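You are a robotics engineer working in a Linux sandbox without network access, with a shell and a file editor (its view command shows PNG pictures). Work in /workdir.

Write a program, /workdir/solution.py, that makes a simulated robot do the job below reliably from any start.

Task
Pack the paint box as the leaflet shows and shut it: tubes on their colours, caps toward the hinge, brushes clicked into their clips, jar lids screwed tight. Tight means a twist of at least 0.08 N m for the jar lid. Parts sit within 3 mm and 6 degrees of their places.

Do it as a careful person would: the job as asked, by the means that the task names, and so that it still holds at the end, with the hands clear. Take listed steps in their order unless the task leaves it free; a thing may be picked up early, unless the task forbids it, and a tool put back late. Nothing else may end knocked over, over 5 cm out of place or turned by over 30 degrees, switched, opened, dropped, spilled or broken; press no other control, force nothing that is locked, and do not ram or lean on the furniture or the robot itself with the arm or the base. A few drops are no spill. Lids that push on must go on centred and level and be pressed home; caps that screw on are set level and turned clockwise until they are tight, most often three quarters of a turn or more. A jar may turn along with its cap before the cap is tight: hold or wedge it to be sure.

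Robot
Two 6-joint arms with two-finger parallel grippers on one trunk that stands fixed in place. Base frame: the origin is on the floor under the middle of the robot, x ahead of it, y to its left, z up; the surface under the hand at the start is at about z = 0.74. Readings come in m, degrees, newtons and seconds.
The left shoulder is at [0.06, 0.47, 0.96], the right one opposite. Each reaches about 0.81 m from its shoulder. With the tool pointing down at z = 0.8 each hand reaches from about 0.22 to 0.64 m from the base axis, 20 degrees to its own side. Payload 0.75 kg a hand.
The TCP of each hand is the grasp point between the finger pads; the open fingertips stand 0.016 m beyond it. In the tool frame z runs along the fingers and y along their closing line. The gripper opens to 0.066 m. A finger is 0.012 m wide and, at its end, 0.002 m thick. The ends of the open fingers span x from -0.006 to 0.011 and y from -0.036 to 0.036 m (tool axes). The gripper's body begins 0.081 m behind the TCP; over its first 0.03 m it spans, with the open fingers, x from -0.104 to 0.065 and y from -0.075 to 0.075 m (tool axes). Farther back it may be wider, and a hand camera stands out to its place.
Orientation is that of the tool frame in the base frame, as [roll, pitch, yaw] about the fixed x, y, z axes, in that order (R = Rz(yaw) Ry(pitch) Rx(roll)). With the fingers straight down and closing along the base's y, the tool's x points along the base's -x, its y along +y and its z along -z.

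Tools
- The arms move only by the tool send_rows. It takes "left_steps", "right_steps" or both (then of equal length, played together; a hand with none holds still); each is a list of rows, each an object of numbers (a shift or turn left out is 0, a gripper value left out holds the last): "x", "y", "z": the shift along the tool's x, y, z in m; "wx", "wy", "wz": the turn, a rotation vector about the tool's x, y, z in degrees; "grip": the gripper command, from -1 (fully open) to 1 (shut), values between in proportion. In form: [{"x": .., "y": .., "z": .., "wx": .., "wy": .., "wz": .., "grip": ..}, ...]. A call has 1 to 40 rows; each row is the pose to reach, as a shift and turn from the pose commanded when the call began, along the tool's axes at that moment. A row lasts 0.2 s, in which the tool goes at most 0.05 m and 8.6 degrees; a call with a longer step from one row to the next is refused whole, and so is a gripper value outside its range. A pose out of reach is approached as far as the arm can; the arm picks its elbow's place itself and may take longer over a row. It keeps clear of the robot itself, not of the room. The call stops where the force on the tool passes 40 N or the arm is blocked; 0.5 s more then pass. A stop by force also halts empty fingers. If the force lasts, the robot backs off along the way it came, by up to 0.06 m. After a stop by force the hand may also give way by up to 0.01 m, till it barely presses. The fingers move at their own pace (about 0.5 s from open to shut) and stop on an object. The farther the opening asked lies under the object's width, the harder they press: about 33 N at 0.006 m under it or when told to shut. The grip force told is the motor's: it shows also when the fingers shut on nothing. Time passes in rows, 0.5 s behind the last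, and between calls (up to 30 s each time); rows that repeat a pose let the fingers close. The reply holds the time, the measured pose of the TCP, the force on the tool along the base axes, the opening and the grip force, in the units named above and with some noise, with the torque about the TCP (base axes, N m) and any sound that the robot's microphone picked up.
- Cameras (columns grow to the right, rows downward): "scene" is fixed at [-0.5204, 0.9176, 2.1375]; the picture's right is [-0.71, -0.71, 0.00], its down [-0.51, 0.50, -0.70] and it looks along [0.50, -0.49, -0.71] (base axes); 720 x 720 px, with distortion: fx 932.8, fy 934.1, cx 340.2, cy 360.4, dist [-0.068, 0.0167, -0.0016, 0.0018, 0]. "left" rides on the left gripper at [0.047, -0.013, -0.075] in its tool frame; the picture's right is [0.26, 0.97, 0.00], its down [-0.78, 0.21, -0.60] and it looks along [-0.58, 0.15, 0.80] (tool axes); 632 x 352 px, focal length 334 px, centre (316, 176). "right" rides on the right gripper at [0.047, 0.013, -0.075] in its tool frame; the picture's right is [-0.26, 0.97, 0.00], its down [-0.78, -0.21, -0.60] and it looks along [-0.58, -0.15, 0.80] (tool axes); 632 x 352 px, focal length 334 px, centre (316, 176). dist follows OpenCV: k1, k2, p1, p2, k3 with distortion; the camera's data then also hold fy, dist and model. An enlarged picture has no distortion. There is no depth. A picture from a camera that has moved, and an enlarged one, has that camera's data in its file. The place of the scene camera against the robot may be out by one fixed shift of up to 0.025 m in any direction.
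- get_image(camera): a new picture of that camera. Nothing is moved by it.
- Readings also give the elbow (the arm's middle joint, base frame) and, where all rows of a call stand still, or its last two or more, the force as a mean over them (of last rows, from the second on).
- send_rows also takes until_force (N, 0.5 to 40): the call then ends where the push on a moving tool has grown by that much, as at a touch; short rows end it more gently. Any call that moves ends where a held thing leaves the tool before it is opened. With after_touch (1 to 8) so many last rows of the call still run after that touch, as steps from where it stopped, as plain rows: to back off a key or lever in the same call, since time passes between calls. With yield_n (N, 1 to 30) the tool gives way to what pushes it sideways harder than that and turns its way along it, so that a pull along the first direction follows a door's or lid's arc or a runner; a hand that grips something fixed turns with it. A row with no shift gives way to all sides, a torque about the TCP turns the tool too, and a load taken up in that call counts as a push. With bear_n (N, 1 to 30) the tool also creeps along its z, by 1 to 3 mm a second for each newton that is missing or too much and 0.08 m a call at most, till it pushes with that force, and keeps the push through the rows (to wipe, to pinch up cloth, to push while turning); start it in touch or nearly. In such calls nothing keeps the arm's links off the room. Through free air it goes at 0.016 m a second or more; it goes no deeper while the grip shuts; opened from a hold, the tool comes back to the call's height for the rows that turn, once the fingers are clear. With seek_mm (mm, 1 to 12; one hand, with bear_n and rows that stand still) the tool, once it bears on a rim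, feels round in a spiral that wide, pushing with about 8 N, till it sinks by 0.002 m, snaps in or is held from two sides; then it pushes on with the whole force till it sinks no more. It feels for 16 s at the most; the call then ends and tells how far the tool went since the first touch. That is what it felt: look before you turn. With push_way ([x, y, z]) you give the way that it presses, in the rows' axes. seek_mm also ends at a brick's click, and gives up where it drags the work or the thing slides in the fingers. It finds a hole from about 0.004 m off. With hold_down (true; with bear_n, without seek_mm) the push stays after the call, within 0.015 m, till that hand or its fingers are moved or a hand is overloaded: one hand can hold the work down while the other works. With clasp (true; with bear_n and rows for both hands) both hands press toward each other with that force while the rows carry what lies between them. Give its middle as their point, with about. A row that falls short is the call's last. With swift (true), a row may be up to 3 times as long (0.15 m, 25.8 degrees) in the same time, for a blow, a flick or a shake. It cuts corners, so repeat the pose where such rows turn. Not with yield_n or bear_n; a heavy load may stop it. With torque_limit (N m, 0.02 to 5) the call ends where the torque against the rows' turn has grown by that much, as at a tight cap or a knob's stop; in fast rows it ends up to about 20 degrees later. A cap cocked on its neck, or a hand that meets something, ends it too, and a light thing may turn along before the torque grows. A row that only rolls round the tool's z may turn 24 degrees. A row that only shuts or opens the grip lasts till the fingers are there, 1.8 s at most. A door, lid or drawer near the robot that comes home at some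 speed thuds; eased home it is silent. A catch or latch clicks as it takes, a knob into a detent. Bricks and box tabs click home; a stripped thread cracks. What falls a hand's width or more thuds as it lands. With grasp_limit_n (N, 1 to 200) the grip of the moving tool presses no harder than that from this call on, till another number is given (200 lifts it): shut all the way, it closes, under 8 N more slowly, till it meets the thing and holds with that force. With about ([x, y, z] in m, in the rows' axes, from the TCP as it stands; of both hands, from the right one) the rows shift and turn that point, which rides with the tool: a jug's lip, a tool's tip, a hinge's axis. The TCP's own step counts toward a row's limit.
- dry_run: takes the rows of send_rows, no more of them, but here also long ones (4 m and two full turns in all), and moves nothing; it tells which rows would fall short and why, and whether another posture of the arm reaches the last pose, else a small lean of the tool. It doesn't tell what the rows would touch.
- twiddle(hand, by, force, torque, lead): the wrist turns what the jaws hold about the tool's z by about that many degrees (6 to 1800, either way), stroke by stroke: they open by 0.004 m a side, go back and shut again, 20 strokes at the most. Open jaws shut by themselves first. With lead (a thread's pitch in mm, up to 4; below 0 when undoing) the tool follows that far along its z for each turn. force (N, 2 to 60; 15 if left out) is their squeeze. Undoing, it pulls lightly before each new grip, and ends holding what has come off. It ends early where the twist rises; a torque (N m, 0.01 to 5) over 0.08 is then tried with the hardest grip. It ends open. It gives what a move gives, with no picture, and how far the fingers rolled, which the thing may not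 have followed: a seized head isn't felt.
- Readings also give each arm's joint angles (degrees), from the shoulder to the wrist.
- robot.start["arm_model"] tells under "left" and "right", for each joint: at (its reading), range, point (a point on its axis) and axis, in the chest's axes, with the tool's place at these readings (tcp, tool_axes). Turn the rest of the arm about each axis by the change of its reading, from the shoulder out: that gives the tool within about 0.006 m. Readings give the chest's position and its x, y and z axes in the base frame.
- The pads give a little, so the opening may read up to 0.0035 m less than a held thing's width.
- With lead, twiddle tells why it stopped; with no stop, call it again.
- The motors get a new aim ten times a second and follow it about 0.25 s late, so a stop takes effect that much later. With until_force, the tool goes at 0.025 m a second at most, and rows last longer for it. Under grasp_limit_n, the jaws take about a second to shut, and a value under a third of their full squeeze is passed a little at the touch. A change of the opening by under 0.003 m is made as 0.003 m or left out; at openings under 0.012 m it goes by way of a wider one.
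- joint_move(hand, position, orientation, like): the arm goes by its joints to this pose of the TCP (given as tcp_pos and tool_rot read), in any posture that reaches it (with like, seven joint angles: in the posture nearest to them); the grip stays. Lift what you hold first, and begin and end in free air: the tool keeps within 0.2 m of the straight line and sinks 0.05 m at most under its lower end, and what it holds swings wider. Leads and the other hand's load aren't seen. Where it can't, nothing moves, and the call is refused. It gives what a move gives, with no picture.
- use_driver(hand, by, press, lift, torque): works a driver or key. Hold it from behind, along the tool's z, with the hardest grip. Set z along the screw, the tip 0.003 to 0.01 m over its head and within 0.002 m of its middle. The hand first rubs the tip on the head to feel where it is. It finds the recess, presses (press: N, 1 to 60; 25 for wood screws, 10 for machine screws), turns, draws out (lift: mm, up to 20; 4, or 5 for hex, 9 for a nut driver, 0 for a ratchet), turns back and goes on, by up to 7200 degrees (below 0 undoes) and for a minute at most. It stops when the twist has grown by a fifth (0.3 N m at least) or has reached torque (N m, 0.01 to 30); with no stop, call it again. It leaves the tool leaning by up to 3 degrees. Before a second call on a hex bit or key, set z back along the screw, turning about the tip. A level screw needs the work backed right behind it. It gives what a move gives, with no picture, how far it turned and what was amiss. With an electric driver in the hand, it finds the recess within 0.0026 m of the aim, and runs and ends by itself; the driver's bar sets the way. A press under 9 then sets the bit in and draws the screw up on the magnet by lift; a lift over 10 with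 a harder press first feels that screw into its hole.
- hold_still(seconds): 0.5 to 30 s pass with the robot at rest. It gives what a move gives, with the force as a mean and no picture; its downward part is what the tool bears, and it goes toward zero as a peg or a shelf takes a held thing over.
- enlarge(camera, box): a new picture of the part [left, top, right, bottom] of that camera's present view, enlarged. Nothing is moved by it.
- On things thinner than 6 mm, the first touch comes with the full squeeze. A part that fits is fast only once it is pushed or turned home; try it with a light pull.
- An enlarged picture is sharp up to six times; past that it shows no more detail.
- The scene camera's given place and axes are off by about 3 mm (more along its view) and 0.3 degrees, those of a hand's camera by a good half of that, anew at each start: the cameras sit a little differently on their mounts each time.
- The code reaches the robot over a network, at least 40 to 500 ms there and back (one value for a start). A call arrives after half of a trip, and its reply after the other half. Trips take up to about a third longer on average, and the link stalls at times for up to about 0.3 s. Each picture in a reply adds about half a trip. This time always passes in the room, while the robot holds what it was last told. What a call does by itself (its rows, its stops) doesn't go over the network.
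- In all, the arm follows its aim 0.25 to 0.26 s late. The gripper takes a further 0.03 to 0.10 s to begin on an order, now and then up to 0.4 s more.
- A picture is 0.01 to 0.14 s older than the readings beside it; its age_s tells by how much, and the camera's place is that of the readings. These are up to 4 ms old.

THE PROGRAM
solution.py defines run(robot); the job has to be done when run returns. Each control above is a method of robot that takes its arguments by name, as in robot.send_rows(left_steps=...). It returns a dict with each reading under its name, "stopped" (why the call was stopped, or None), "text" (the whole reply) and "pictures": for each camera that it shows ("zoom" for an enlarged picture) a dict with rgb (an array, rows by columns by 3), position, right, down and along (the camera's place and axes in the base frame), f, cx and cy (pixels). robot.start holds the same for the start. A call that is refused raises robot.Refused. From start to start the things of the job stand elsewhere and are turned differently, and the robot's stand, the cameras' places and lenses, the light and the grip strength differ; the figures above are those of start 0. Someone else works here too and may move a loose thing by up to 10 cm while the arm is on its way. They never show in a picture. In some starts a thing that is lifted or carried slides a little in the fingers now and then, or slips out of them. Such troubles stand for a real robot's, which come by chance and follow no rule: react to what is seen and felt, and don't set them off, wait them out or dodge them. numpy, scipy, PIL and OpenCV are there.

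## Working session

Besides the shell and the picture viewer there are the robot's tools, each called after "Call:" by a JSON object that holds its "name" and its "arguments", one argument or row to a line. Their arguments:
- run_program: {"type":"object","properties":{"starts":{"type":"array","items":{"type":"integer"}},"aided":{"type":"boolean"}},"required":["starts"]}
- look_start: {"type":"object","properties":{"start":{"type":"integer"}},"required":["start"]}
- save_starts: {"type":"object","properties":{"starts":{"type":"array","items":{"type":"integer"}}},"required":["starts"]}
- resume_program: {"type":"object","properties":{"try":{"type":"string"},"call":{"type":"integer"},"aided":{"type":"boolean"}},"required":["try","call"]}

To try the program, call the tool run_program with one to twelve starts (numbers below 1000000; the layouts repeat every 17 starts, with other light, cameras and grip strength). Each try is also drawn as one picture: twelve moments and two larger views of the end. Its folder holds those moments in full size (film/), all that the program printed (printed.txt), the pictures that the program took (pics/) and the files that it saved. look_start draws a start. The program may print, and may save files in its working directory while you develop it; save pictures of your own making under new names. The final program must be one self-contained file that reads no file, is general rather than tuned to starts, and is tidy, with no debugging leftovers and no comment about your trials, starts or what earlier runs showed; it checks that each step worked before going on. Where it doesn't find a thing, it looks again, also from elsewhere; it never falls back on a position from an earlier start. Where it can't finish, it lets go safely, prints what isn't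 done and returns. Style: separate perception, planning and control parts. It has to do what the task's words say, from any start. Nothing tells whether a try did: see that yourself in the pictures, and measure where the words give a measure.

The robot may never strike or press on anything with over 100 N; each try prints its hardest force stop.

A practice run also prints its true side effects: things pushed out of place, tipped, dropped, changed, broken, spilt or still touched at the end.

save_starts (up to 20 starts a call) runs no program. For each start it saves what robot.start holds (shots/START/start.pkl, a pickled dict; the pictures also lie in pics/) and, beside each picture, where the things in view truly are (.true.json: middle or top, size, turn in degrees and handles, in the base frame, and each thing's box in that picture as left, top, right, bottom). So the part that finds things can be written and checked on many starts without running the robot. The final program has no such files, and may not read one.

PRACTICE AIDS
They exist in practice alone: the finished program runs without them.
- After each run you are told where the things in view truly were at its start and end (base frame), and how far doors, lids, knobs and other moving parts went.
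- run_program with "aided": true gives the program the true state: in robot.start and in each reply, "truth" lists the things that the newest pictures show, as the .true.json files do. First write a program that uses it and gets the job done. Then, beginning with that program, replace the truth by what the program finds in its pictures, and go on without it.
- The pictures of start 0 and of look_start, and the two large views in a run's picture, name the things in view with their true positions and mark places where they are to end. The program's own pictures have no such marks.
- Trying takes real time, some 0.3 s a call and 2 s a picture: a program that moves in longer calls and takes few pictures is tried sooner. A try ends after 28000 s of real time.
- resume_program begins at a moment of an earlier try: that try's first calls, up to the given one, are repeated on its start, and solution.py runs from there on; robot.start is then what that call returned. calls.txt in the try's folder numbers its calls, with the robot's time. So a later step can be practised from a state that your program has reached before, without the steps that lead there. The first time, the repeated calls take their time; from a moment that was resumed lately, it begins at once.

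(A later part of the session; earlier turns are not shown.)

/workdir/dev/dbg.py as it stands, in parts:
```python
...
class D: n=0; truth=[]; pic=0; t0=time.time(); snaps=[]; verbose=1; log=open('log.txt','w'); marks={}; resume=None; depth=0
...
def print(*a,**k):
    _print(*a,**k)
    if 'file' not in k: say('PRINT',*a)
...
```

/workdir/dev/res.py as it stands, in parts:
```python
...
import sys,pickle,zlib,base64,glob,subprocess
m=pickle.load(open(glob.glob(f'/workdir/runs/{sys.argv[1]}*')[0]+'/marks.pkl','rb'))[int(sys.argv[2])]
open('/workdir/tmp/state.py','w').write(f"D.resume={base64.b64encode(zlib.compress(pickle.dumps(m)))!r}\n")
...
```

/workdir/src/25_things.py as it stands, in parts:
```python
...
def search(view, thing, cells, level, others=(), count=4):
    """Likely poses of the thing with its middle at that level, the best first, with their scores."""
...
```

```bash
cd /workdir; for r in runs/029*; do echo $r; grep -e ===== -e packed -e PRINT -e '!' -e recover -e survey -e drag -e screwed -e 'shut' $r/log.txt | cut -c1-250; done
```

```text
runs/029_start0
[28] ===== ready t=92 real=78
[48]   surveyed edge 228.0 box [471.9   7.1] white tube:6 yellow tube:12 orange tube:6 red tube:6 purple tube:12 blue tube:12 green tube:5 red brush:12 blue brush:12 black brush:inf tin:12 jar:12 jar:12 lid:12 lid:12 False
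[48] ===== pack white tube 0 t=203 real=210
[67]   drag left [-59.  -16.   10.5] 3 [370.  20.] -90
[69]   dragged [466.3   0.8] -85
[72]   drag left [-59.  -16.   10.5] 3 [370.  20.] -90
[74]   dragged [466.4   0.7] -85
[76]   drag left [-59.  -16.   10.5] 3 [370.  20.] -90
[78]   dragged [466.4   0.7] -85
[80]   drag right [  7.  -65.   10.5] 3 [370.  20.] -90
[83]   dragged [466.7   0.8] -85
[85]   drag right [  7.  -65.   10.5] 3 [370.  20.] -90
[87]   dragged [466.7   0.8] -85
[89]   drag right [  7.  -65.   10.5] 3 [370.  20.] -90
[91]   dragged [466.7   0.7] -85
[93]   drag right [  7.  -65.   10.5] 3 [370.  20.] -90
[100]   dragged [466.6   1.1] -85
[102]   drag right [  7.  -65.   10.5] 3 [370.  20.] -90
[130]   dragged [373.7  13.5] -91
[144] PRINT Trying anew: the box has been moved.
[144]   recover 174, in attempt     if step(*arguments, count):        ~~~~^^^^^^^^^^^^^^^^^^^   File "solution.py", line 2411, in g     r=f(s,*a,**k)   File "solution.py", line 2194, in pack     self.insert(self.arms[way.side], way.goal)     ~~~~~~~
[156] ===== pack white tube 1 t=400 real=413
[180]   packed white tube True [ 0.2 -1.8 -0.  -0.1] true [-0.3 -0.9 -0.5  0. ] tilt 0
[180] ===== pack yellow tube 0 t=429 real=448
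[203]   packed yellow tube True [ 0.3 -1.6 -0.  -0.7] true [ 0.7 -1.3 -0.5 -1. ] tilt 0
[203] ===== pack orange tube 0 t=462 real=485
[227]   packed orange tube True [ 0.8 -0.  -0.   0.4] true [ 0.7  0.3 -0.5 -1. ] tilt 0
[227] ===== pack red tube 0 t=494 real=521
[250]   packed red tube True [-0.4  1.8 -0.  -1. ] true [-1.3  1.8 -0.5 -1. ] tilt 0
[250] ===== pack purple tube 0 t=531 real=559
[251]    ! dry_run ['left hand would fall short: row 4, 5, 6 (row 4: joint 6 at its end (1 is at the shoulder); short by 0.028 m and 111.0 degrees; another posture of the arm reaches the last pose)']
[279]   packed purple tube True [-0.5  0.2 -0.   0.1] true [-0.3 -0.6 -0.5 -1. ] tilt 0
[279] ===== pack blue tube 0 t=579 real=609
[288] PRINT Trying anew: the arm has no free way.
[288]   recover , Z * HOVER))     ~~~~~~~~~~~^^^^^^^^^^^^^^^^^^^^^^^^^^^^^^^^^^^^^^^^^^^^^^^^^^^^^^^^^^^^^^^^^^^^^^^^^   File "solution.py", line 1915, in travel     way = route(arm.side, joints_at(arm.side, arm.tool), joints_at(arm.side, tool), hand
[300] ===== pack blue tube 1 t=611 real=642
[311] PRINT Trying anew: the arm has no free way.
[311]   recover , Z * HOVER))     ~~~~~~~~~~~^^^^^^^^^^^^^^^^^^^^^^^^^^^^^^^^^^^^^^^^^^^^^^^^^^^^^^^^^^^^^^^^^^^^^^^^^   File "solution.py", line 1915, in travel     way = route(arm.side, joints_at(arm.side, arm.tool), joints_at(arm.side, tool), hand
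[323] ===== pack blue tube 2 t=640 real=671
[332] PRINT Trying anew: the arm has no free way.
[332]   recover , Z * HOVER))     ~~~~~~~~~~~^^^^^^^^^^^^^^^^^^^^^^^^^^^^^^^^^^^^^^^^^^^^^^^^^^^^^^^^^^^^^^^^^^^^^^^^^   File "solution.py", line 1915, in travel     way = route(arm.side, joints_at(arm.side, arm.tool), joints_at(arm.side, tool), hand
[344] ===== pack blue tube 3 t=671 real=703
[353] PRINT Trying anew: the arm has no free way.
[353]   recover , Z * HOVER))     ~~~~~~~~~~~^^^^^^^^^^^^^^^^^^^^^^^^^^^^^^^^^^^^^^^^^^^^^^^^^^^^^^^^^^^^^^^^^^^^^^^^^   File "solution.py", line 1915, in travel     way = route(arm.side, joints_at(arm.side, arm.tool), joints_at(arm.side, tool), hand
[365] ===== pack green tube 0 t=702 real=734
[392]   packed green tube True [ 0.9 -1.6 -0.   0.5] true [ 0.7 -1.4 -0.5  0. ] tilt 0
[392] ===== pack blue tube 0 t=746 real=779
[402] PRINT Trying anew: the arm has no free way.
[402]   recover , Z * HOVER))     ~~~~~~~~~~~^^^^^^^^^^^^^^^^^^^^^^^^^^^^^^^^^^^^^^^^^^^^^^^^^^^^^^^^^^^^^^^^^^^^^^^^^   File "solution.py", line 1915, in travel     way = route(arm.side, joints_at(arm.side, arm.tool), joints_at(arm.side, tool), hand
[414] ===== pack blue tube 1 t=779 real=810
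[423] PRINT Trying anew: the arm has no free way.
[423]   recover , Z * HOVER))     ~~~~~~~~~~~^^^^^^^^^^^^^^^^^^^^^^^^^^^^^^^^^^^^^^^^^^^^^^^^^^^^^^^^^^^^^^^^^^^^^^^^^   File "solution.py", line 1915, in travel     way = route(arm.side, joints_at(arm.side, arm.tool), joints_at(arm.side, tool), hand
[435] ===== pack blue tube 2 t=805 real=841
[445] PRINT Trying anew: the arm has no free way.
[445]   recover , Z * HOVER))     ~~~~~~~~~~~^^^^^^^^^^^^^^^^^^^^^^^^^^^^^^^^^^^^^^^^^^^^^^^^^^^^^^^^^^^^^^^^^^^^^^^^^   File "solution.py", line 1915, in travel     way = route(arm.side, joints_at(arm.side, arm.tool), joints_at(arm.side, tool), hand
[457] ===== pack blue tube 3 t=832 real=872
[468] PRINT Trying anew: the arm has no free way.
[468]   recover , Z * HOVER))     ~~~~~~~~~~~^^^^^^^^^^^^^^^^^^^^^^^^^^^^^^^^^^^^^^^^^^^^^^^^^^^^^^^^^^^^^^^^^^^^^^^^^   File "solution.py", line 1915, in travel     way = route(arm.side, joints_at(arm.side, arm.tool), joints_at(arm.side, tool), hand
[480] ===== pack red brush 0 t=861 real=903
[569] PRINT Trying anew: the red brush doesn't go in.
[569]   recover ttempt     if step(*arguments, count):        ~~~~^^^^^^^^^^^^^^^^^^^   File "solution.py", line 2411, in g     r=f(s,*a,**k)   File "solution.py", line 2194, in pack     self.insert(self.arms[way.side], way.goal)     ~~~~~~~~~~~^^^^^
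[581] ===== pack red brush 1 t=1003 real=1101
[655] PRINT Trying anew: the red brush doesn't go in.
[655]   recover ttempt     if step(*arguments, count):        ~~~~^^^^^^^^^^^^^^^^^^^   File "solution.py", line 2411, in g     r=f(s,*a,**k)   File "solution.py", line 2194, in pack     self.insert(self.arms[way.side], way.goal)     ~~~~~~~~~~~^^^^^
[667] ===== pack red brush 2 t=1118 real=1265
[755] PRINT Trying anew: the red brush doesn't go in.
[755]   recover ttempt     if step(*arguments, count):        ~~~~^^^^^^^^^^^^^^^^^^^   File "solution.py", line 2411, in g     r=f(s,*a,**k)   File "solution.py", line 2194, in pack     self.insert(self.arms[way.side], way.goal)     ~~~~~~~~~~~^^^^^
[767] ===== pack red brush 3 t=1253 real=1458
[853] PRINT Trying anew: the red brush doesn't go in.
[853]   recover ttempt     if step(*arguments, count):        ~~~~^^^^^^^^^^^^^^^^^^^   File "solution.py", line 2411, in g     r=f(s,*a,**k)   File "solution.py", line 2194, in pack     self.insert(self.arms[way.side], way.goal)     ~~~~~~~~~~~^^^^^
[865] ===== pack blue brush 0 t=1384 real=1654
[913]    ! send_rows ['stopped in row 4 (right hand): the force on the tool passed its limit at 40 N (the readings are from after the stop); the commanded pose is now the measured one']
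[962] PRINT Trying anew: the blue brush doesn't go in.
[962]   recover tempt     if step(*arguments, count):        ~~~~^^^^^^^^^^^^^^^^^^^   File "solution.py", line 2411, in g     r=f(s,*a,**k)   File "solution.py", line 2194, in pack     self.insert(self.arms[way.side], way.goal)     ~~~~~~~~~~~^^^^^^
[974] ===== pack blue brush 1 t=1529 real=1860
[1057]    ! send_rows ['stopped in row 4 (right hand): the force on the tool passed its limit at 40 N (the readings are from after the stop); the commanded pose is now the measured one']
[1080] PRINT Trying anew: the blue brush doesn't go in.
[1080]   recover tempt     if step(*arguments, count):        ~~~~^^^^^^^^^^^^^^^^^^^   File "solution.py", line 2411, in g     r=f(s,*a,**k)   File "solution.py", line 2194, in pack     self.insert(self.arms[way.side], way.goal)     ~~~~~~~~~~~^^^^^
[1092] ===== pack blue brush 2 t=1688 real=2092
[1182] PRINT Trying anew: the blue brush doesn't go in.
[1182]   recover tempt     if step(*arguments, count):        ~~~~^^^^^^^^^^^^^^^^^^^   File "solution.py", line 2411, in g     r=f(s,*a,**k)   File "solution.py", line 2194, in pack     self.insert(self.arms[way.side], way.goal)     ~~~~~~~~~~~^^^^^
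[1194] ===== pack blue brush 3 t=1825 real=2280
[1279] PRINT Trying anew: the blue brush doesn't go in.
[1279]   recover tempt     if step(*arguments, count):        ~~~~^^^^^^^^^^^^^^^^^^^   File "solution.py", line 2411, in g     r=f(s,*a,**k)   File "solution.py", line 2194, in pack     self.insert(self.arms[way.side], way.goal)     ~~~~~~~~~~~^^^^^
[1291] ===== pack black brush 0 t=1955 real=2464
[1303]   surveyed edge 228.0 box [367.4  14. ] white tube:3 yellow tube:3 orange tube:3 red tube:3 purple tube:3 blue tube:3 green tube:3 red brush:3 blue brush:3 black brush:12 tin:12 jar:12 jar:3 lid:12 lid:12 True
[1326]    ! send_rows ['heard: snap']
[1331]   packed black brush False [10.7 -0.7 -0.  -0.4] true [0.4 0.7 0.5 0. ] tilt 15
[1331] ===== pack black brush 1 t=2039 real=2556
[1346] PRINT Trying anew: the box is not to be seen.
[1346]   recover 11, in g     r=f(s,*a,**k)   File "solution.py", line 2194, in pack     self.insert(self.arms[way.side], way.goal)     ~~~~~~~~~~~^^^^^^^^^^^^^^^^^^^^^^^^^^^^^^^   File "solution.py", line 2204, in insert     if self.eyes.find_box():
[1351]    ! send_rows ['stopped in row 6 (left hand): the force on the tool passed its limit at 40 N (the readings are from after the stop); the commanded pose is now the measured one']
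[1351]   recover 11, in g     r=f(s,*a,**k)   File "solution.py", line 2194, in pack     self.insert(self.arms[way.side], way.goal)     ~~~~~~~~~~~^^^^^^^^^^^^^^^^^^^^^^^^^^^^^^^   File "solution.py", line 2204, in insert     if self.eyes.find_box():
[1357]   recover 11, in g     r=f(s,*a,**k)   File "solution.py", line 2194, in pack     self.insert(self.arms[way.side], way.goal)     ~~~~~~~~~~~^^^^^^^^^^^^^^^^^^^^^^^^^^^^^^^   File "solution.py", line 2204, in insert     if self.eyes.find_box():
[1361] ===== pack black brush 2 t=2091 real=2632
[1380]    ! send_rows ['stopped in row 31 (left hand): the force on the tool passed its limit at 40 N (the readings are from after the stop); the commanded pose is now the measured one']
[1380] PRINT Trying anew: stopped in row 31 (left hand): the force on the tool passed its limit at 40 N (the readings are from after the stop); the commanded pose is now the measured one.
[1380]   recover ^^^^^^^^^   File "solution.py", line 1807, in follow     reply = self.send(aims + aims[-1:], opening, **options)   File "solution.py", line 1776, in send     raise Trouble(reply["stopped"] or "a pose was out of reach") <run_path>.Tro
[1383] ===== pack black brush 3 t=2192 real=2735
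[1383]   drag left [-144.    61.3   24.2] 2 [370.  40.] -90
[1409]   dragged [341.4  42.6] -98
[1411]   drag right [144. -20.  24.] 1 [355.  40.] -90
[1426]   dragged [355.2  35.3] -92
[1455]   surveyed edge 228.0 box [357.7  38.3] white tube:3 yellow tube:3 orange tube:3 red tube:3 purple tube:3 blue tube:3 green tube:3 red brush:3 blue brush:3 black brush:inf tin:12 jar:12 jar:3 lid:12 lid:12 True
[1459] PRINT Trying anew: the black brush is not to be found.
[1459]   recover  File "solution.py", line 2174, in attempt     if step(*arguments, count):        ~~~~^^^^^^^^^^^^^^^^^^^   File "solution.py", line 2411, in g     r=f(s,*a,**k)   File "solution.py", line 2187, in pack     self.locate(thing)     ~~~
[1462] ===== pack red brush 0 t=2418 real=3006
[1548] PRINT Trying anew: the red brush doesn't go in.
[1548]   recover ttempt     if step(*arguments, count):        ~~~~^^^^^^^^^^^^^^^^^^^   File "solution.py", line 2411, in g     r=f(s,*a,**k)   File "solution.py", line 2194, in pack     self.insert(self.arms[way.side], way.goal)     ~~~~~~~~~~~^^^^
[1560] ===== pack red brush 1 t=2561 real=3183
[1644] PRINT Trying anew: the red brush doesn't go in.
[1644]   recover ttempt     if step(*arguments, count):        ~~~~^^^^^^^^^^^^^^^^^^^   File "solution.py", line 2411, in g     r=f(s,*a,**k)   File "solution.py", line 2194, in pack     self.insert(self.arms[way.side], way.goal)     ~~~~~~~~~~~^^^^
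[1656] ===== pack red brush 2 t=2689 real=3344
[1738] PRINT Trying anew: the red brush doesn't go in.
[1738]   recover ttempt     if step(*arguments, count):        ~~~~^^^^^^^^^^^^^^^^^^^   File "solution.py", line 2411, in g     r=f(s,*a,**k)   File "solution.py", line 2194, in pack     self.insert(self.arms[way.side], way.goal)     ~~~~~~~~~~~^^^^
[1750] ===== pack red brush 3 t=2815 real=3496
[1832] PRINT Trying anew: the red brush doesn't go in.
[1832]   recover ttempt     if step(*arguments, count):        ~~~~^^^^^^^^^^^^^^^^^^^   File "solution.py", line 2411, in g     r=f(s,*a,**k)   File "solution.py", line 2194, in pack     self.insert(self.arms[way.side], way.goal)     ~~~~~~~~~~~^^^^
[1844] ===== pack blue brush 0 t=2941 real=3643
[1846] PRINT Trying anew: the blue brush lies otherwise than planned.
[1846]   recover py", line 2193, in pack     self.take(way)     ~~~~~~~~~^^^^^   File "solution.py", line 2411, in g     r=f(s,*a,**k)   File "solution.py", line 2043, in take     self.come_in(arm, thing, grasp)     ~~~~~~~~~~~~^^^^^^^^^^^^^^^^^^^   
[1851] ===== pack blue brush 1 t=2950 real=3650
[1957] PRINT Trying anew: the blue brush doesn't go in.
[1957]   recover tempt     if step(*arguments, count):        ~~~~^^^^^^^^^^^^^^^^^^^   File "solution.py", line 2411, in g     r=f(s,*a,**k)   File "solution.py", line 2194, in pack     self.insert(self.arms[way.side], way.goal)     ~~~~~~~~~~~^^^^^
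[1969] ===== pack blue brush 2 t=3107 real=3868
[1978]    ! send_rows ['stopped in row 4 (right hand): the held thing left the tool; the commanded pose is now the measured one']
[1978] PRINT Trying anew: stopped in row 4 (right hand): the held thing left the tool; the commanded pose is now the measured one.
[1978]   recover tions)            ~~~~~~~~~~~^^^^^^^^^^^^^^^^^^^^^^^^^^^^^^^^^^^^^   File "solution.py", line 1807, in follow     reply = self.send(aims + aims[-1:], opening, **options)   File "solution.py", line 1776, in send     raise Trouble(repl
[1983] ===== pack blue brush 3 t=3124 real=3883
[1996]    ! send_rows ['stopped in row 4 (right hand): the held thing left the tool; the commanded pose is now the measured one']
[1996] PRINT Trying anew: stopped in row 4 (right hand): the held thing left the tool; the commanded pose is now the measured one.
[1996]   recover tions)            ~~~~~~~~~~~^^^^^^^^^^^^^^^^^^^^^^^^^^^^^^^^^^^^^   File "solution.py", line 1807, in follow     reply = self.send(aims + aims[-1:], opening, **options)   File "solution.py", line 1776, in send     raise Trouble(repl
[2001] ===== pack black brush 0 t=3150 real=3907
[2029]   surveyed edge 228.0 box [355.7  37.5] white tube:3 yellow tube:3 orange tube:3 red tube:3 purple tube:3 blue tube:3 green tube:3 red brush:3 blue brush:12 black brush:inf tin:12 jar:12 jar:3 lid:12 lid:12 True
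[2035] PRINT Trying anew: the black brush is not to be found.
[2035]   recover  File "solution.py", line 2174, in attempt     if step(*arguments, count):        ~~~~^^^^^^^^^^^^^^^^^^^   File "solution.py", line 2411, in g     r=f(s,*a,**k)   File "solution.py", line 2187, in pack     self.locate(thing)     ~~~
< truncated lines 139-801 >
...25 real=1074
[430] PRINT Trying anew: the arm has no free way.
[430]   recover sp.tool, BACK), grasp.opening)     ~~~~~~~~~~~^^^^^^^^^^^^^^^^^^^^^^^^^^^^^^^^^^^^^^^^^^^^^^^^^^^^^^^^   File "solution.py", line 1915, in travel     way = route(arm.side, joints_at(arm.side, arm.tool), joints_at(arm.side, tool), hand
[433] ===== pack orange tube 3 t=1129 real=1078
[433] PRINT Trying anew: the arm has no free way.
[433]   recover sp.tool, BACK), grasp.opening)     ~~~~~~~~~~~^^^^^^^^^^^^^^^^^^^^^^^^^^^^^^^^^^^^^^^^^^^^^^^^^^^^^^^^   File "solution.py", line 1915, in travel     way = route(arm.side, joints_at(arm.side, arm.tool), joints_at(arm.side, tool), hand
[436] ===== pack red brush 0 t=1132 real=1083
[457]    ! send_rows ['heard: snap']
[462]   packed red brush True [-0.7 -0.1 -0.  -0.1] true [0.3 0.2 0.5 0. ] tilt 0
[462] ===== pack blue brush 0 t=1170 real=1132
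[485]    ! send_rows ['heard: snap']
[490]   packed blue brush True [-0.9 -0.2 -0.  -0.1] true [0.2 0.2 0.5 0. ] tilt 1
[490] ===== pack black brush 0 t=1211 real=1185
[511]    ! send_rows ['heard: snap']
[516]   packed black brush True [-0.6 -0.7 -0.   0. ] true [ 0.2  0.2 -0.5  0. ] tilt 1
[516] ===== pack tin 0 t=1252 real=1236
[542]   packed tin True [-0.7 -0.7 -0.   0.2] true [-0.7 -0.7  0.   0. ] tilt 0
[542] ===== pack jar 0 t=1288 real=1278
[566]   packed jar True [-0.5 -0.7 -0.  -0.7] true [-0.9 -0.8  0.   0. ] tilt 0
[566] ===== pack jar 0 t=1320 real=1318
[624] PRINT Trying anew: the jar doesn't go in.
[624]   recover , in attempt     if step(*arguments, count):        ~~~~^^^^^^^^^^^^^^^^^^^   File "solution.py", line 2411, in g     r=f(s,*a,**k)   File "solution.py", line 2194, in pack     self.insert(self.arms[way.side], way.goal)     ~~~~~~~~~~
[636] ===== pack jar 1 t=1404 real=1427
[673]   packed jar True [ 0.3 -0.5 -0.   0.3] true [-0.1 -0.8  0.   0. ] tilt 0
[673] ===== pack lid 0 t=1449 real=1483
[698]   packed lid True [ 0.5 -0.2 -1.8  0.2] true [ 0.1  0.2 -0.5 -0. ] tilt 0
[698] ===== screw 0 t=1482 real=1524
[743]   screwed True [ 0.1 -0.8 -5.5  0. ] tilt 0
[743] ===== pack lid 0 t=1584 real=1672
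[767]   packed lid True [-0.3 -0.2 -1.   0. ] true [-0.1 -0.8 -0.5  0. ] tilt 0
[767] ===== screw 0 t=1618 real=1710
[818]   screwed True [-0.   0.2 -5.5  0. ] tilt 0
[818] ===== inspect t=1727 real=1852
[826] ===== pack white tube 0 t=1756 real=1877
[853]   surveyed edge 196.0 box [374.1  77.8] white tube:inf yellow tube:5 orange tube:6 red tube:4 purple tube:4 blue tube:4 green tube:4 red brush:4 blue brush:4 black brush:4 tin:5 jar:3 jar:3 lid:4 lid:4 True
[858] PRINT Trying anew: the white tube is not to be found.
[858]   recover   File "solution.py", line 2174, in attempt     if step(*arguments, count):        ~~~~^^^^^^^^^^^^^^^^^^^   File "solution.py", line 2411, in g     r=f(s,*a,**k)   File "solution.py", line 2187, in pack     self.locate(thing)     ~~~
[861] ===== pack white tube 1 t=1877 real=1986
[885]   surveyed edge 196.0 box [374.1  77.8] white tube:25 yellow tube:5 orange tube:6 red tube:4 purple tube:4 blue tube:4 green tube:4 red brush:4 blue brush:4 black brush:4 tin:5 jar:3 jar:3 lid:4 lid:4 True
[887] PRINT Trying anew: there is no way to move the white tube.
[887]   recover ^^^^^^^^^^^^^^^^^   File "solution.py", line 2411, in g     r=f(s,*a,**k)   File "solution.py", line 2191, in pack     self.set_aside(thing, [self.world.box.pose], count // 2)     ~~~~~~~~~~~~~~^^^^^^^^^^^^^^^^^^^^^^^^^^^^^^^^^^^^^^^^
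[890] ===== pack white tube 2 t=1971 real=2073
[890] PRINT Trying anew: there is no way to move the white tube.
[890]   recover ^^^^^^^^^^^^^^^^^   File "solution.py", line 2411, in g     r=f(s,*a,**k)   File "solution.py", line 2191, in pack     self.set_aside(thing, [self.world.box.pose], count // 2)     ~~~~~~~~~~~~~~^^^^^^^^^^^^^^^^^^^^^^^^^^^^^^^^^^^^^^^^
[893] ===== pack white tube 3 t=1974 real=2079
[893] PRINT Trying anew: there is no way to move the white tube.
[893]   recover ^^^^^^^^^^^^^^^^^   File "solution.py", line 2411, in g     r=f(s,*a,**k)   File "solution.py", line 2191, in pack     self.set_aside(thing, [self.world.box.pose], count // 2)     ~~~~~~~~~~~~~~^^^^^^^^^^^^^^^^^^^^^^^^^^^^^^^^^^^^^^^^
[896] ===== pack orange tube 0 t=1978 real=2084
[906] PRINT Trying anew: the arm has no free way.
[906]   recover al @ inverse(arm.held), Z * HOVER))     ~~~~~~~~~~~^^^^^^^^^^^^^^^^^^^^^^^^^^^^^^^^^^^^^^^^^^^^^^^^^^^   File "solution.py", line 1915, in travel     way = route(arm.side, joints_at(arm.side, arm.tool), joints_at(arm.side, tool), hand
[918] ===== pack orange tube 1 t=2019 real=2127
[926] PRINT Trying anew: the arm has no free way.
[926]   recover al @ inverse(arm.held), Z * HOVER))     ~~~~~~~~~~~^^^^^^^^^^^^^^^^^^^^^^^^^^^^^^^^^^^^^^^^^^^^^^^^^^^   File "solution.py", line 1915, in travel     way = route(arm.side, joints_at(arm.side, arm.tool), joints_at(arm.side, tool), hand
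[938] ===== pack orange tube 2 t=2045 real=2160
[948]    ! send_rows ["left hand out of reach, approached as far as the arm can: row 29 (row 29: the arm would meet the robot's body; short by 0.009 m and 1.0 degrees)"]
[948] PRINT Trying anew: a pose was out of reach.
[948]   recover e, joints)) for joints in way], opening)     ~~~~~~~~~~^^^^^^^^^^^^^^^^^^^^^^^^^^^^^^^^^^^^^^^^^^^^^^^^^^^^^^^^^^^^^^^^^^^^^^^^^^^^^^^^^^^^^^^^^^^   File "solution.py", line 1807, in follow     reply = self.send(aims + aims[-1:], open
[959] ===== pack orange tube 3 t=2084 real=2207
[963] PRINT Trying anew: the orange tube is not where it was.
[963]   recover "solution.py", line 2092, in set_aside     self.take(way)     ~~~~~~~~~^^^^^   File "solution.py", line 2411, in g     r=f(s,*a,**k)   File "solution.py", line 2043, in take     self.come_in(arm, thing, grasp)     ~~~~~~~~~~~~^^^^^^^^
[968] ===== pack white tube 0 t=2100 real=2227
[968] PRINT Trying anew: there is no way to move the white tube.
[968]   recover ^^^^^^^^^^^^^^^^^   File "solution.py", line 2411, in g     r=f(s,*a,**k)   File "solution.py", line 2191, in pack     self.set_aside(thing, [self.world.box.pose], count // 2)     ~~~~~~~~~~~~~~^^^^^^^^^^^^^^^^^^^^^^^^^^^^^^^^^^^^^^^^
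[973] ===== pack white tube 1 t=2108 real=2240
[973] PRINT Trying anew: there is no way to move the white tube.
[973]   recover ^^^^^^^^^^^^^^^^^   File "solution.py", line 2411, in g     r=f(s,*a,**k)   File "solution.py", line 2191, in pack     self.set_aside(thing, [self.world.box.pose], count // 2)     ~~~~~~~~~~~~~~^^^^^^^^^^^^^^^^^^^^^^^^^^^^^^^^^^^^^^^^
[978] ===== pack white tube 2 t=2115 real=2248
[978] PRINT Trying anew: there is no way to move the white tube.
[978]   recover ^^^^^^^^^^^^^^^^^   File "solution.py", line 2411, in g     r=f(s,*a,**k)   File "solution.py", line 2191, in pack     self.set_aside(thing, [self.world.box.pose], count // 2)     ~~~~~~~~~~~~~~^^^^^^^^^^^^^^^^^^^^^^^^^^^^^^^^^^^^^^^^
[981] ===== pack white tube 3 t=2118 real=2254
[981] PRINT Trying anew: there is no way to move the white tube.
[981]   recover ^^^^^^^^^^^^^^^^^   File "solution.py", line 2411, in g     r=f(s,*a,**k)   File "solution.py", line 2191, in pack     self.set_aside(thing, [self.world.box.pose], count // 2)     ~~~~~~~~~~~~~~^^^^^^^^^^^^^^^^^^^^^^^^^^^^^^^^^^^^^^^^
[984] ===== pack orange tube 0 t=2122 real=2260
[988] PRINT Trying anew: the orange tube is not where it was.
[988]   recover "solution.py", line 2092, in set_aside     self.take(way)     ~~~~~~~~~^^^^^   File "solution.py", line 2411, in g     r=f(s,*a,**k)   File "solution.py", line 2043, in take     self.come_in(arm, thing, grasp)     ~~~~~~~~~~~~^^^^^^^^
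[993] ===== pack orange tube 1 t=2139 real=2278
[997] PRINT Trying anew: the orange tube is not where it was.
[997]   recover "solution.py", line 2092, in set_aside     self.take(way)     ~~~~~~~~~^^^^^   File "solution.py", line 2411, in g     r=f(s,*a,**k)   File "solution.py", line 2043, in take     self.come_in(arm, thing, grasp)     ~~~~~~~~~~~~^^^^^^^^
[1002] ===== pack orange tube 2 t=2156 real=2294
[1006] PRINT Trying anew: the orange tube is not where it was.
[1006]   recover "solution.py", line 2092, in set_aside     self.take(way)     ~~~~~~~~~^^^^^   File "solution.py", line 2411, in g     r=f(s,*a,**k)   File "solution.py", line 2043, in take     self.come_in(arm, thing, grasp)     ~~~~~~~~~~~~^^^^^^^
[1011] ===== pack orange tube 3 t=2172 real=2311
[1015] PRINT Trying anew: the orange tube is not where it was.
[1015]   recover "solution.py", line 2092, in set_aside     self.take(way)     ~~~~~~~~~^^^^^   File "solution.py", line 2411, in g     r=f(s,*a,**k)   File "solution.py", line 2043, in take     self.come_in(arm, thing, grasp)     ~~~~~~~~~~~~^^^^^^^
[1020] ===== inspect t=2189 real=2331
[1021] PRINT Trying anew: the arm has no free way.
[1021]   recover , in look_at     self.travel(self.arms[side], tool, WIDE)     ~~~~~~~~~~~^^^^^^^^^^^^^^^^^^^^^^^^^^^^^   File "solution.py", line 1915, in travel     way = route(arm.side, joints_at(arm.side, arm.tool), joints_at(arm.side, tool), han
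[1026] ===== inspect t=2195 real=2339
[1034] ===== pack white tube 0 t=2220 real=2363
[1034] PRINT Trying anew: there is no way to move the white tube.
[1034]   recover ^^^^^^^^^^^^^^^^^   File "solution.py", line 2411, in g     r=f(s,*a,**k)   File "solution.py", line 2191, in pack     self.set_aside(thing, [self.world.box.pose], count // 2)     ~~~~~~~~~~~~~~^^^^^^^^^^^^^^^^^^^^^^^^^^^^^^^^^^^^^^^
[1037] ===== pack white tube 1 t=2224 real=2368
[1037] PRINT Trying anew: there is no way to move the white tube.
[1037]   recover ^^^^^^^^^^^^^^^^^   File "solution.py", line 2411, in g     r=f(s,*a,**k)   File "solution.py", line 2191, in pack     self.set_aside(thing, [self.world.box.pose], count // 2)     ~~~~~~~~~~~~~~^^^^^^^^^^^^^^^^^^^^^^^^^^^^^^^^^^^^^^^
[1040] ===== pack white tube 2 t=2228 real=2374
[1040] PRINT Trying anew: there is no way to move the white tube.
[1040]   recover ^^^^^^^^^^^^^^^^^   File "solution.py", line 2411, in g     r=f(s,*a,**k)   File "solution.py", line 2191, in pack     self.set_aside(thing, [self.world.box.pose], count // 2)     ~~~~~~~~~~~~~~^^^^^^^^^^^^^^^^^^^^^^^^^^^^^^^^^^^^^^^
[1043] ===== pack white tube 3 t=2231 real=2379
[1043] PRINT Trying anew: there is no way to move the white tube.
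[1043]   recover ^^^^^^^^^^^^^^^^^   File "solution.py", line 2411, in g     r=f(s,*a,**k)   File "solution.py", line 2191, in pack     self.set_aside(thing, [self.world.box.pose], count // 2)     ~~~~~~~~~~~~~~^^^^^^^^^^^^^^^^^^^^^^^^^^^^^^^^^^^^^^^
[1046] ===== pack orange tube 0 t=2235 real=2385
[1048] PRINT Trying anew: the arm has no free way.
[1048]   recover sp.tool, BACK), grasp.opening)     ~~~~~~~~~~~^^^^^^^^^^^^^^^^^^^^^^^^^^^^^^^^^^^^^^^^^^^^^^^^^^^^^^^^   File "solution.py", line 1915, in travel     way = route(arm.side, joints_at(arm.side, arm.tool), joints_at(arm.side, tool), han
[1051] ===== pack orange tube 1 t=2244 real=2397
[1051] PRINT Trying anew: the arm has no free way.
[1051]   recover sp.tool, BACK), grasp.opening)     ~~~~~~~~~~~^^^^^^^^^^^^^^^^^^^^^^^^^^^^^^^^^^^^^^^^^^^^^^^^^^^^^^^^   File "solution.py", line 1915, in travel     way = route(arm.side, joints_at(arm.side, arm.tool), joints_at(arm.side, tool), han
[1054] ===== pack orange tube 2 t=2248 real=2402
[1054] PRINT Trying anew: the arm has no free way.
[1054]   recover sp.tool, BACK), grasp.opening)     ~~~~~~~~~~~^^^^^^^^^^^^^^^^^^^^^^^^^^^^^^^^^^^^^^^^^^^^^^^^^^^^^^^^   File "solution.py", line 1915, in travel     way = route(arm.side, joints_at(arm.side, arm.tool), joints_at(arm.side, tool), han
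[1057] ===== pack orange tube 3 t=2252 real=2408
[1057] PRINT Trying anew: the arm has no free way.
[1057]   recover sp.tool, BACK), grasp.opening)     ~~~~~~~~~~~^^^^^^^^^^^^^^^^^^^^^^^^^^^^^^^^^^^^^^^^^^^^^^^^^^^^^^^^   File "solution.py", line 1915, in travel     way = route(arm.side, joints_at(arm.side, arm.tool), joints_at(arm.side, tool), han
[1060] ===== pack white tube 0 t=2256 real=2415
[1060] PRINT Trying anew: there is no way to move the white tube.
[1060]   recover ^^^^^^^^^^^^^^^^^   File "solution.py", line 2411, in g     r=f(s,*a,**k)   File "solution.py", line 2191, in pack     self.set_aside(thing, [self.world.box.pose], count // 2)     ~~~~~~~~~~~~~~^^^^^^^^^^^^^^^^^^^^^^^^^^^^^^^^^^^^^^^
[1063] ===== pack white tube 1 t=2260 real=2421
[1063] PRINT Trying anew: there is no way to move the white tube.
[1063]   recover ^^^^^^^^^^^^^^^^^   File "solution.py", line 2411, in g     r=f(s,*a,**k)   File "solution.py", line 2191, in pack     self.set_aside(thing, [self.world.box.pose], count // 2)     ~~~~~~~~~~~~~~^^^^^^^^^^^^^^^^^^^^^^^^^^^^^^^^^^^^^^^
[1066] ===== pack white tube 2 t=2264 real=2427
[1066] PRINT Trying anew: there is no way to move the white tube.
[1066]   recover ^^^^^^^^^^^^^^^^^   File "solution.py", line 2411, in g     r=f(s,*a,**k)   File "solution.py", line 2191, in pack     self.set_aside(thing, [self.world.box.pose], count // 2)     ~~~~~~~~~~~~~~^^^^^^^^^^^^^^^^^^^^^^^^^^^^^^^^^^^^^^^
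[1069] ===== pack white tube 3 t=2268 real=2433
[1069] PRINT Trying anew: there is no way to move the white tube.
[1069]   recover ^^^^^^^^^^^^^^^^^   File "solution.py", line 2411, in g     r=f(s,*a,**k)   File "solution.py", line 2191, in pack     self.set_aside(thing, [self.world.box.pose], count // 2)     ~~~~~~~~~~~~~~^^^^^^^^^^^^^^^^^^^^^^^^^^^^^^^^^^^^^^^
[1072] ===== pack orange tube 0 t=2272 real=2439
[1072] PRINT Trying anew: the arm has no free way.
[1072]   recover sp.tool, BACK), grasp.opening)     ~~~~~~~~~~~^^^^^^^^^^^^^^^^^^^^^^^^^^^^^^^^^^^^^^^^^^^^^^^^^^^^^^^^   File "solution.py", line 1915, in travel     way = route(arm.side, joints_at(arm.side, arm.tool), joints_at(arm.side, tool), han
[1075] ===== pack orange tube 1 t=2277 real=2446
[1075] PRINT Trying anew: the arm has no free way.
[1075]   recover sp.tool, BACK), grasp.opening)     ~~~~~~~~~~~^^^^^^^^^^^^^^^^^^^^^^^^^^^^^^^^^^^^^^^^^^^^^^^^^^^^^^^^   File "solution.py", line 1915, in travel     way = route(arm.side, joints_at(arm.side, arm.tool), joints_at(arm.side, tool), han
[1078] ===== pack orange tube 2 t=2281 real=2452
[1078] PRINT Trying anew: the arm has no free way.
[1078]   recover sp.tool, BACK), grasp.opening)     ~~~~~~~~~~~^^^^^^^^^^^^^^^^^^^^^^^^^^^^^^^^^^^^^^^^^^^^^^^^^^^^^^^^   File "solution.py", line 1915, in travel     way = route(arm.side, joints_at(arm.side, arm.tool), joints_at(arm.side, tool), han
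[1081] ===== pack orange tube 3 t=2285 real=2458
[1081] PRINT Trying anew: the arm has no free way.
[1081]   recover sp.tool, BACK), grasp.opening)     ~~~~~~~~~~~^^^^^^^^^^^^^^^^^^^^^^^^^^^^^^^^^^^^^^^^^^^^^^^^^^^^^^^^   File "solution.py", line 1915, in travel     way = route(arm.side, joints_at(arm.side, arm.tool), joints_at(arm.side, tool), han
[1084] ===== inspect t=2289 real=2464
[1095] PRINT Not done: the white tube is not in its place; the orange tube is not in its place; the box is not shut.
[1095] PRINT calls 1095 pics 332 real 2497 cpu 314 sim 2326.2
```

```bash
cd /workdir
cat > dev/sum.py <<'EOF'
# sum.py RUNPREFIX [-v]: one short line per try (only irregular steps unless -v)
import sys,glob,re
for d in sorted(glob.glob(f'/workdir/runs/{sys.argv[1]}*')):
    L=open(d+'/log.txt').read().split('\n'); out=[]; worst=0; n=0
    for l in L:
        m=re.match(r'\[(\d+)\] +(.*)',l)
        if not m: continue
        c,t=m.groups()
        if t.startswith('===== ready'): out.append('ready'+t[11:].split(' real')[0])
        elif t.startswith('PRINT'): out.append(f'[{c}]'+t[6:].replace('Trying anew: ','!')[:130])
        elif t.startswith('! ') and 'snap' not in t and 'torque grew' not in t and 'dry_run' not in t: out.append(f'[{c}]'+t[14:100])
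        elif t.startswith('dragged'): out.append(f'[{c}]drag'+re.sub(' +',' ',t[7:]))
        elif t.startswith('surveyed'): out.append(f'[{c}]survey '+','.join(re.findall(r'(\w+(?: tube| brush)?):inf',t)))
        elif t.startswith('aside'): out.append(f'[{c}]{t}')
        elif t.startswith('lowered'): n+=1
        elif t.startswith(('packed','screwed')):
            v=re.search(r'true \[(.*?)\] tilt (\w+)',t); v=v and [float(x) for x in v[1].split()]+[int(v[2])]
            if 'False' in t or n>2 or '-v' in sys.argv or v and ((v[0]**2+v[1]**2)**.5>2.2 or abs(v[3])>3 or v[4]>4 and 'brush' not in t): out.append(f'[{c}]x{n} '+re.sub(' +',' ',t))
            n=0
        elif t.startswith('shut'): out.append(t)
    s=' | '.join(out); print(d.split('/')[-1],s[:int(sys.argv[2]) if len(sys.argv)>2 and sys.argv[2].isdigit() else 2200],'\n')
EOF
cat > dev/seg.sh <<'EOF'
#!/bin/bash
# seg.sh RUNDIRPREFIX from to [width]
awk -F'[][]' -v a=$2 -v b=$3 '$2+0>=a && $2+0<=b' /workdir/runs/$1*/log.txt | sed 's/  */ /g' | cut -c1-${4:-170}
EOF
chmod +x dev/seg.sh; dev/seg.sh 029_start12 40 80
```

```text
[42] boxfit left 0.00 0 [0. 0. 0. 0. 0. 0.] err [-0.8 -0.5 0. 0.4]
[44] boxfit left 0.99 303 [ 0. -0.2 -0.3 0.1 -0. 0. ] err [-1. -0.5 -0.3 0.4]
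[44] surveyed edge 196.0 box [374.8 73.9] white tube:6 yellow tube:6 orange tube:6 red tube:12 purple tube:7 blue tube:7 green tube:12 red brush:12 blue brush:12 black br
[44] ===== pack white tube 0 t=162 real=159
[44] take white tube left [474.5 275.1 749.4] tilt 20 [-20. 31. 110. -29. 25. 8.]
[46] ok white tube sup 0.95 n 158 col 0.82 sh 0.87 [475.7 275.2 749.4] err [ 0.7 -0.8 0.4 0.1]
[48] settled [-0.3 0.7 -0.2] 0.2
[49] ok white tube sup 0.85 n 234 col 0.83 sh 0.88 [475.4 275.5 749.4] err [ 0.4 -0.5 0.4 0.2]
[50] settled [-0.3 0.1 -0.1] 0.3
[51] grip 0.0 -> 20.7
[54] boxfit None 0.94 381 [-0.7 0.3 2.1 -0.5 -0.2 -0.4] err [-0.6 0.3 2.1 0.1]
[55] boxfit left 0.96 362 [ 0.1 -0.2 0.1 0. -0. 0. ] err [-1.1 -0.6 0.1 0.5]
[55] held 0.74 256 [ 0.7 0.4 -0. -0. -0.1 -0.6] est [-0.1 1.1 43.8 0.5] true [-0.5 0.7 44.5 1. ] tilt 3
[58] settled [ 0.5 0.2 -1.1] 0.1
[59] boxfit left 0.96 296 [ 0.1 0.1 -0.1 -0.1 0. -0.1] err [-0.8 -0.6 -0.1 0.4]
[59] held 0.66 256 [-0. 0. -0. -0. -0.1 -0.1] est [-0.2 0.1 19.9 0.1] true [-0.5 -0.3 20.5 0. ] tilt 3
[62] settled [-0.4 -1.2 -0.1] 0.3
[65] settled [-0.1 -0.6 -0.1] 0.1
[66] lowered True [-0.2 -0.5 1.4]
[67] grip 24.7 -> 21.3
[70] boxfit left 0.93 733 [-0.1 -0.1 0.1 0. -0. 0. ] err [-1. -1.6 0.1 -0.5]
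[70] ok white tube sup 0.64 n 105 col 0.66 sh 0.60 [322.3 195.1 757.5] err [-3.4 -1. 0.5 0.2]
[70] packed white tube False [ 1.6 -1.9 0. -0.3] true [ 1.8 1.7 -0.5 -1. ] tilt 0
[70] ===== pack white tube 1 t=200 real=202
[70] take white tube left [316.6 195. 757.5] tilt 22 [-53. 37. 96. 14. 65. -63.]
[72] boxfit left 1.00 510 [-0.4 0.2 0.2 0. -0.1 0.1] err [-0.7 -1.2 0.2 -0.5]
[72] ok white tube sup 0.99 n 89 col 0.75 sh 0.55 [319.4 195.5 757.5] err [-0.6 -0.5 0.5 -0.1]
[73] settled [-0.1 0.5 0.7] 0.3
[74] boxfit left 0.99 413 [-0.1 0. 0.3 0. -0.1 0.1] err [-0.9 -1.5 0.3 -0.5]
[74] ok white tube sup 0.95 n 114 col 0.74 sh 0.59 [319.5 195.5 757.5] err [-0.5 -0.5 0.5 0.1]
[77] settled [-0.3 -3.3 0.8] 0.7
[78] grip 0.0 -> 25.8
[78] PRINT Trying anew: the white tube is not in the hand.
[78] recover Traceback (most recent call last): File "solution.py", line 2411, in g r=f(s,*a,**k) File "solution.py", line 2193, in pack self.take(way) ~~~~~~~~~^^^^^ Fil
[79] grip 33.8 -> 33.9
```

```bash
cd /workdir && dev/seg.sh 029_start0 20 30; dev/seg.sh 029_start0 48 80;  dev/seg.sh 029_start0 102 146; dev/seg.sh 029_start0 480 515
```

```text
[22] boxfit right 0.99 813 [-2.5 2.6 3.2 0.6 -0.4 -0.1] err [ 5.7 -0. 3.2 -0.2]
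[24] boxfit right 0.98 755 [-2.5 1.3 2.8 -0. -0.2 -0.1] err [ 5.3 0.7 2.8 -0.2]
[26] boxfit right 0.96 618 [-0.4 -0.1 0.4 -0. 0. 0. ] err [ 6.2 0.8 0.4 -0.3]
[28] boxfit None 0.94 693 [ 5.5 -6.9 1.1 -0. -0.5 0.1] err [ 0.1 -5.5 1.1 -0.2]
[28] ===== ready t=92 real=78
[48] boxfit right 0.95 570 [ 0.1 -0.2 -0.3 -0.1 -0. -0.1] err [ 5.1 1.2 -0.3 -0.2]
[48] surveyed edge 228.0 box [471.9 7.1] white tube:6 yellow tube:12 orange tube:6 red tube:6 purple tube:12 blue tube:12 green tube:5 red brush:12 blue brush:12 black br
[48] ===== pack white tube 0 t=203 real=210
[49] take jar right [ 283.2 -140.6 758. ] tilt 0 [ 56. 29. 109. 0. 42. 36.]
[51] ok jar sup 0.97 n 127 col 0.79 sh 1.00 [ 288.1 -130.6 758. ] err [ 5.1 1.4 -0. -0.1]
[54] settled [ 0.5 -0.8 -0.9] 0.2
[55] ok jar sup 0.99 n 191 col 0.77 sh 1.00 [ 288.2 -131.1 757.9] err [ 5.2 0.9 -0.1 0.7]
[57] settled [-0.5 0.1 -0.8] 0.3
[58] grip 0.0 -> 33.3
[61] held 0.93 169 [-0.5 -0.4 -0.1 0. 0.4 0.5] est [307.2 -44.1 34.9 24.2] true [305.4 -44.7 35. 24. ] tilt 0
[64] grip 39.3 -> 39.3
[67] ok jar sup 0.98 n 121 col 0.81 sh 0.97 [ 450.4 -420. 758. ] err [ 4.4 0. -0. 0.4]
[67] drag left [-59. -16. 10.5] 3 [370. 20.] -90
[69] boxfit None 0.95 588 [ 5.9 -6.1 1.6 -0.2 -0.5 -0.2] err [-0.3 -5.2 1.6 -0.4]
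[69] dragged [466.3 0.8] -85
[72] boxfit left 0.98 710 [-6. 6. 0.3 0.1 0. 0.2] err [ 5.2 1.3 0.3 -0.2]
[72] drag left [-59. -16. 10.5] 3 [370. 20.] -90
[74] boxfit None 0.95 594 [ 5.1 -4.9 1.6 -0.2 -0.5 -0.2] err [-0.2 -5.2 1.6 -0.4]
[74] dragged [466.4 0.7] -85
[76] boxfit left 0.98 725 [-5.4 5. 0. 0.1 0.1 0.2] err [ 4.3 0.6 0. -0.3]
[76] drag left [-59. -16. 10.5] 3 [370. 20.] -90
[78] boxfit None 0.94 593 [ 4.5 -4.3 1.6 -0.2 -0.5 -0.1] err [-0.3 -5.2 1.6 -0.4]
[78] dragged [466.4 0.7] -85
[80] boxfit left 0.98 711 [-4.5 4.4 0. 0.1 0. 0.1] err [ 3.7 -0.3 0. -0.3]
[80] drag right [ 7. -65. 10.5] 3 [370. 20.] -90
[102] boxfit right 0.99 838 [-3.2 3.8 0.1 -0.1 -0. -0.2] err [ 3.5 -1.3 0.1 -0.3]
[102] drag right [ 7. -65. 10.5] 3 [370. 20.] -90
[104] boxfit None 0.93 494 [ 3.2 -3.4 1.3 -0. -0.5 0.1] err [ 0. -5.1 1.3 -0.1]
[105] boxfit right 0.93 797 [-0.4 -0. 0.2 -0.1 -0. -0. ] err [ 3.1 -1.2 0.2 -0.3]
[108] settled [ 2.2 -1.1 -0.9] 0.3
[109] boxfit None 0.93 623 [ 3.2 -3.4 1.5 -0.1 -0.4 0.2] err [ 0. -4.9 1.5 -0.1]
[110] boxfit right 0.96 605 [ 0.2 0.1 0.2 -0.1 -0.1 0. ] err [ 3.3 -1.6 0.2 -0.3]
[113] settled [-1.7 -0.8 -1.7] 0.2
[114] grip 0.0 -> 35.7
[116] boxfit None 0.95 526 [ 3.9 -1.7 1.7 -0.1 -0.5 0.2] err [ 0.3 -4.7 1.7 0.4]
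[118] boxfit None 0.95 454 [ 0.4 1.8 1.8 -0.2 -0.4 -0.6] err [ 0.5 -5.1 1.8 -0. ]
[120] boxfit None 0.93 398 [ 0.6 3.5 1.8 -0.3 -0.4 -0.2] err [ 0. -5.5 1.8 -0.5]
[122] boxfit None 0.91 387 [ 0.4 1.2 1.6 -0.3 -0.4 -0.1] err [ 0.4 -5.1 1.6 -0. ]
[124] boxfit None 0.89 393 [-0.2 -4.5 1.5 -0.3 -0.4 0.5] err [ 0. -5.3 1.5 -0.3]
[126] boxfit None 0.89 383 [ 0.4 0.3 1.9 -0.7 -0.5 -0.1] err [ 0.4 -5.9 0.9 -0.5]
[128] grip 51.0 -> 50.8
[130] boxfit None 0.95 504 [-1.1 -1.3 1.7 -0.2 -0.3 -0.2] err [-0.3 -5.2 1.7 -0.5]
[130] dragged [373.7 13.5] -91
[132] boxfit right 0.99 811 [-4.9 2.4 0.3 -0. -0. -0.2] err [ 3.5 -1.5 0.3 -0.6]
[132] take white tube left [348.3 230.6 749.4] tilt 16 [-44. 35. 102. 12. 57. -59.]
[135] ok white tube sup 0.94 n 113 col 0.75 sh 0.46 [346.9 228.7 749.3] err [ 2.9 -1.3 0.3 0.2]
[138] settled [ 1.6 -0.4 0.7] 0.1
[139] ok white tube sup 0.40 n 161 col 0.63 sh 0.78 [351. 229.5 749.3] err [ 3.3 -1. 0.3 -0. ]
[140] settled [0.1 0.1 0.5] 0.1
[141] grip 0.0 -> 20.5
[144] boxfit None 0.95 643 [ 3.8 -3.8 1.4 -0. -0.6 0. ] err [-0.6 -5.6 1.4 -0.5]
[144] PRINT Trying anew: the box has been moved.
[144] recover 174, in attempt if step(*arguments, count): ~~~~^^^^^^^^^^^^^^^^^^^ File "solution.py", line 2411, in g r=f(s,*a,**k) File "solution.py", line 2194, in pack
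[480] ok blue tube sup 0.21 n 200 col 0.23 sh 0.70 [656.5 184.2 749.3] err [ 5.3 -3.7 0.3 0. ]
[480] ===== pack red brush 0 t=861 real=903
[480] take red brush right [ 436.3 -268. 755.5] tilt 15 [25. 41. 87. 7. 66. 21.]
[483] ok red brush sup 0.98 n 124 col 0.87 sh 0.55 [ 436.3 -260.5 755.5] err [ 1.3 -1.5 -0.5 -0.1]
[486] settled [-0.4 0.8 0. ] 0.1
[487] ok red brush sup 0.99 n 205 col 0.90 sh 0.68 [ 436.2 -260.6 755.5] err [ 1.2 -1.6 -0.5 -0.1]
[490] settled [-0.9 -0.9 -2.7] 0.2
[491] grip 0.0 -> 6.0
[494] boxfit None 0.96 453 [ 4. -2.6 1.3 -0.3 -0.5 -0.1] err [-0.5 -6. 1.3 -0.6]
[495] boxfit right 0.87 679 [-0.1 0.6 0.5 -0.1 0. 0.1] err [ 2.8 -2. 0.5 -0.4]
[495] held 1.00 102 [ 0.5 0. 0. -0. -0. 0.2] est [-1.9 -0.9 42.5 -0.1] true [-0.6 -1.3 43.5 0. ] tilt 0
[498] settled [-0.1 -0.9 -1. ] 0.2
[499] boxfit right 0.87 522 [ 0. 0. 0.5 -0.1 -0.1 -0. ] err [ 2.4 -2. 0.5 -0.5]
[499] held 0.98 101 [ 0. -0.1 -0. 0. -0. -0.2] est [ 0.8 -0.1 17. 0.1] true [ 2.4 -0.2 17.5 0. ] tilt 0
[502] settled [ 0.2 -0.6 -0.5] 0.2
[508] lowered False [ -0.4 -6.6 -10. ]
[510] boxfit right 0.87 536 [ 0.1 0.3 0. -0.1 -0. 0. ] err [ 2.7 -2.1 0. -0.5]
[510] held 0.67 51 [ 0.7 -1.4 -0. 0. 0. -0.4] est [-1.3 -2.6 18.4 0.4] true [-1.6 -1.3 28.5 -1. ] tilt 3
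[513] settled [ 0.4 -0. -1.4] 0.3
```

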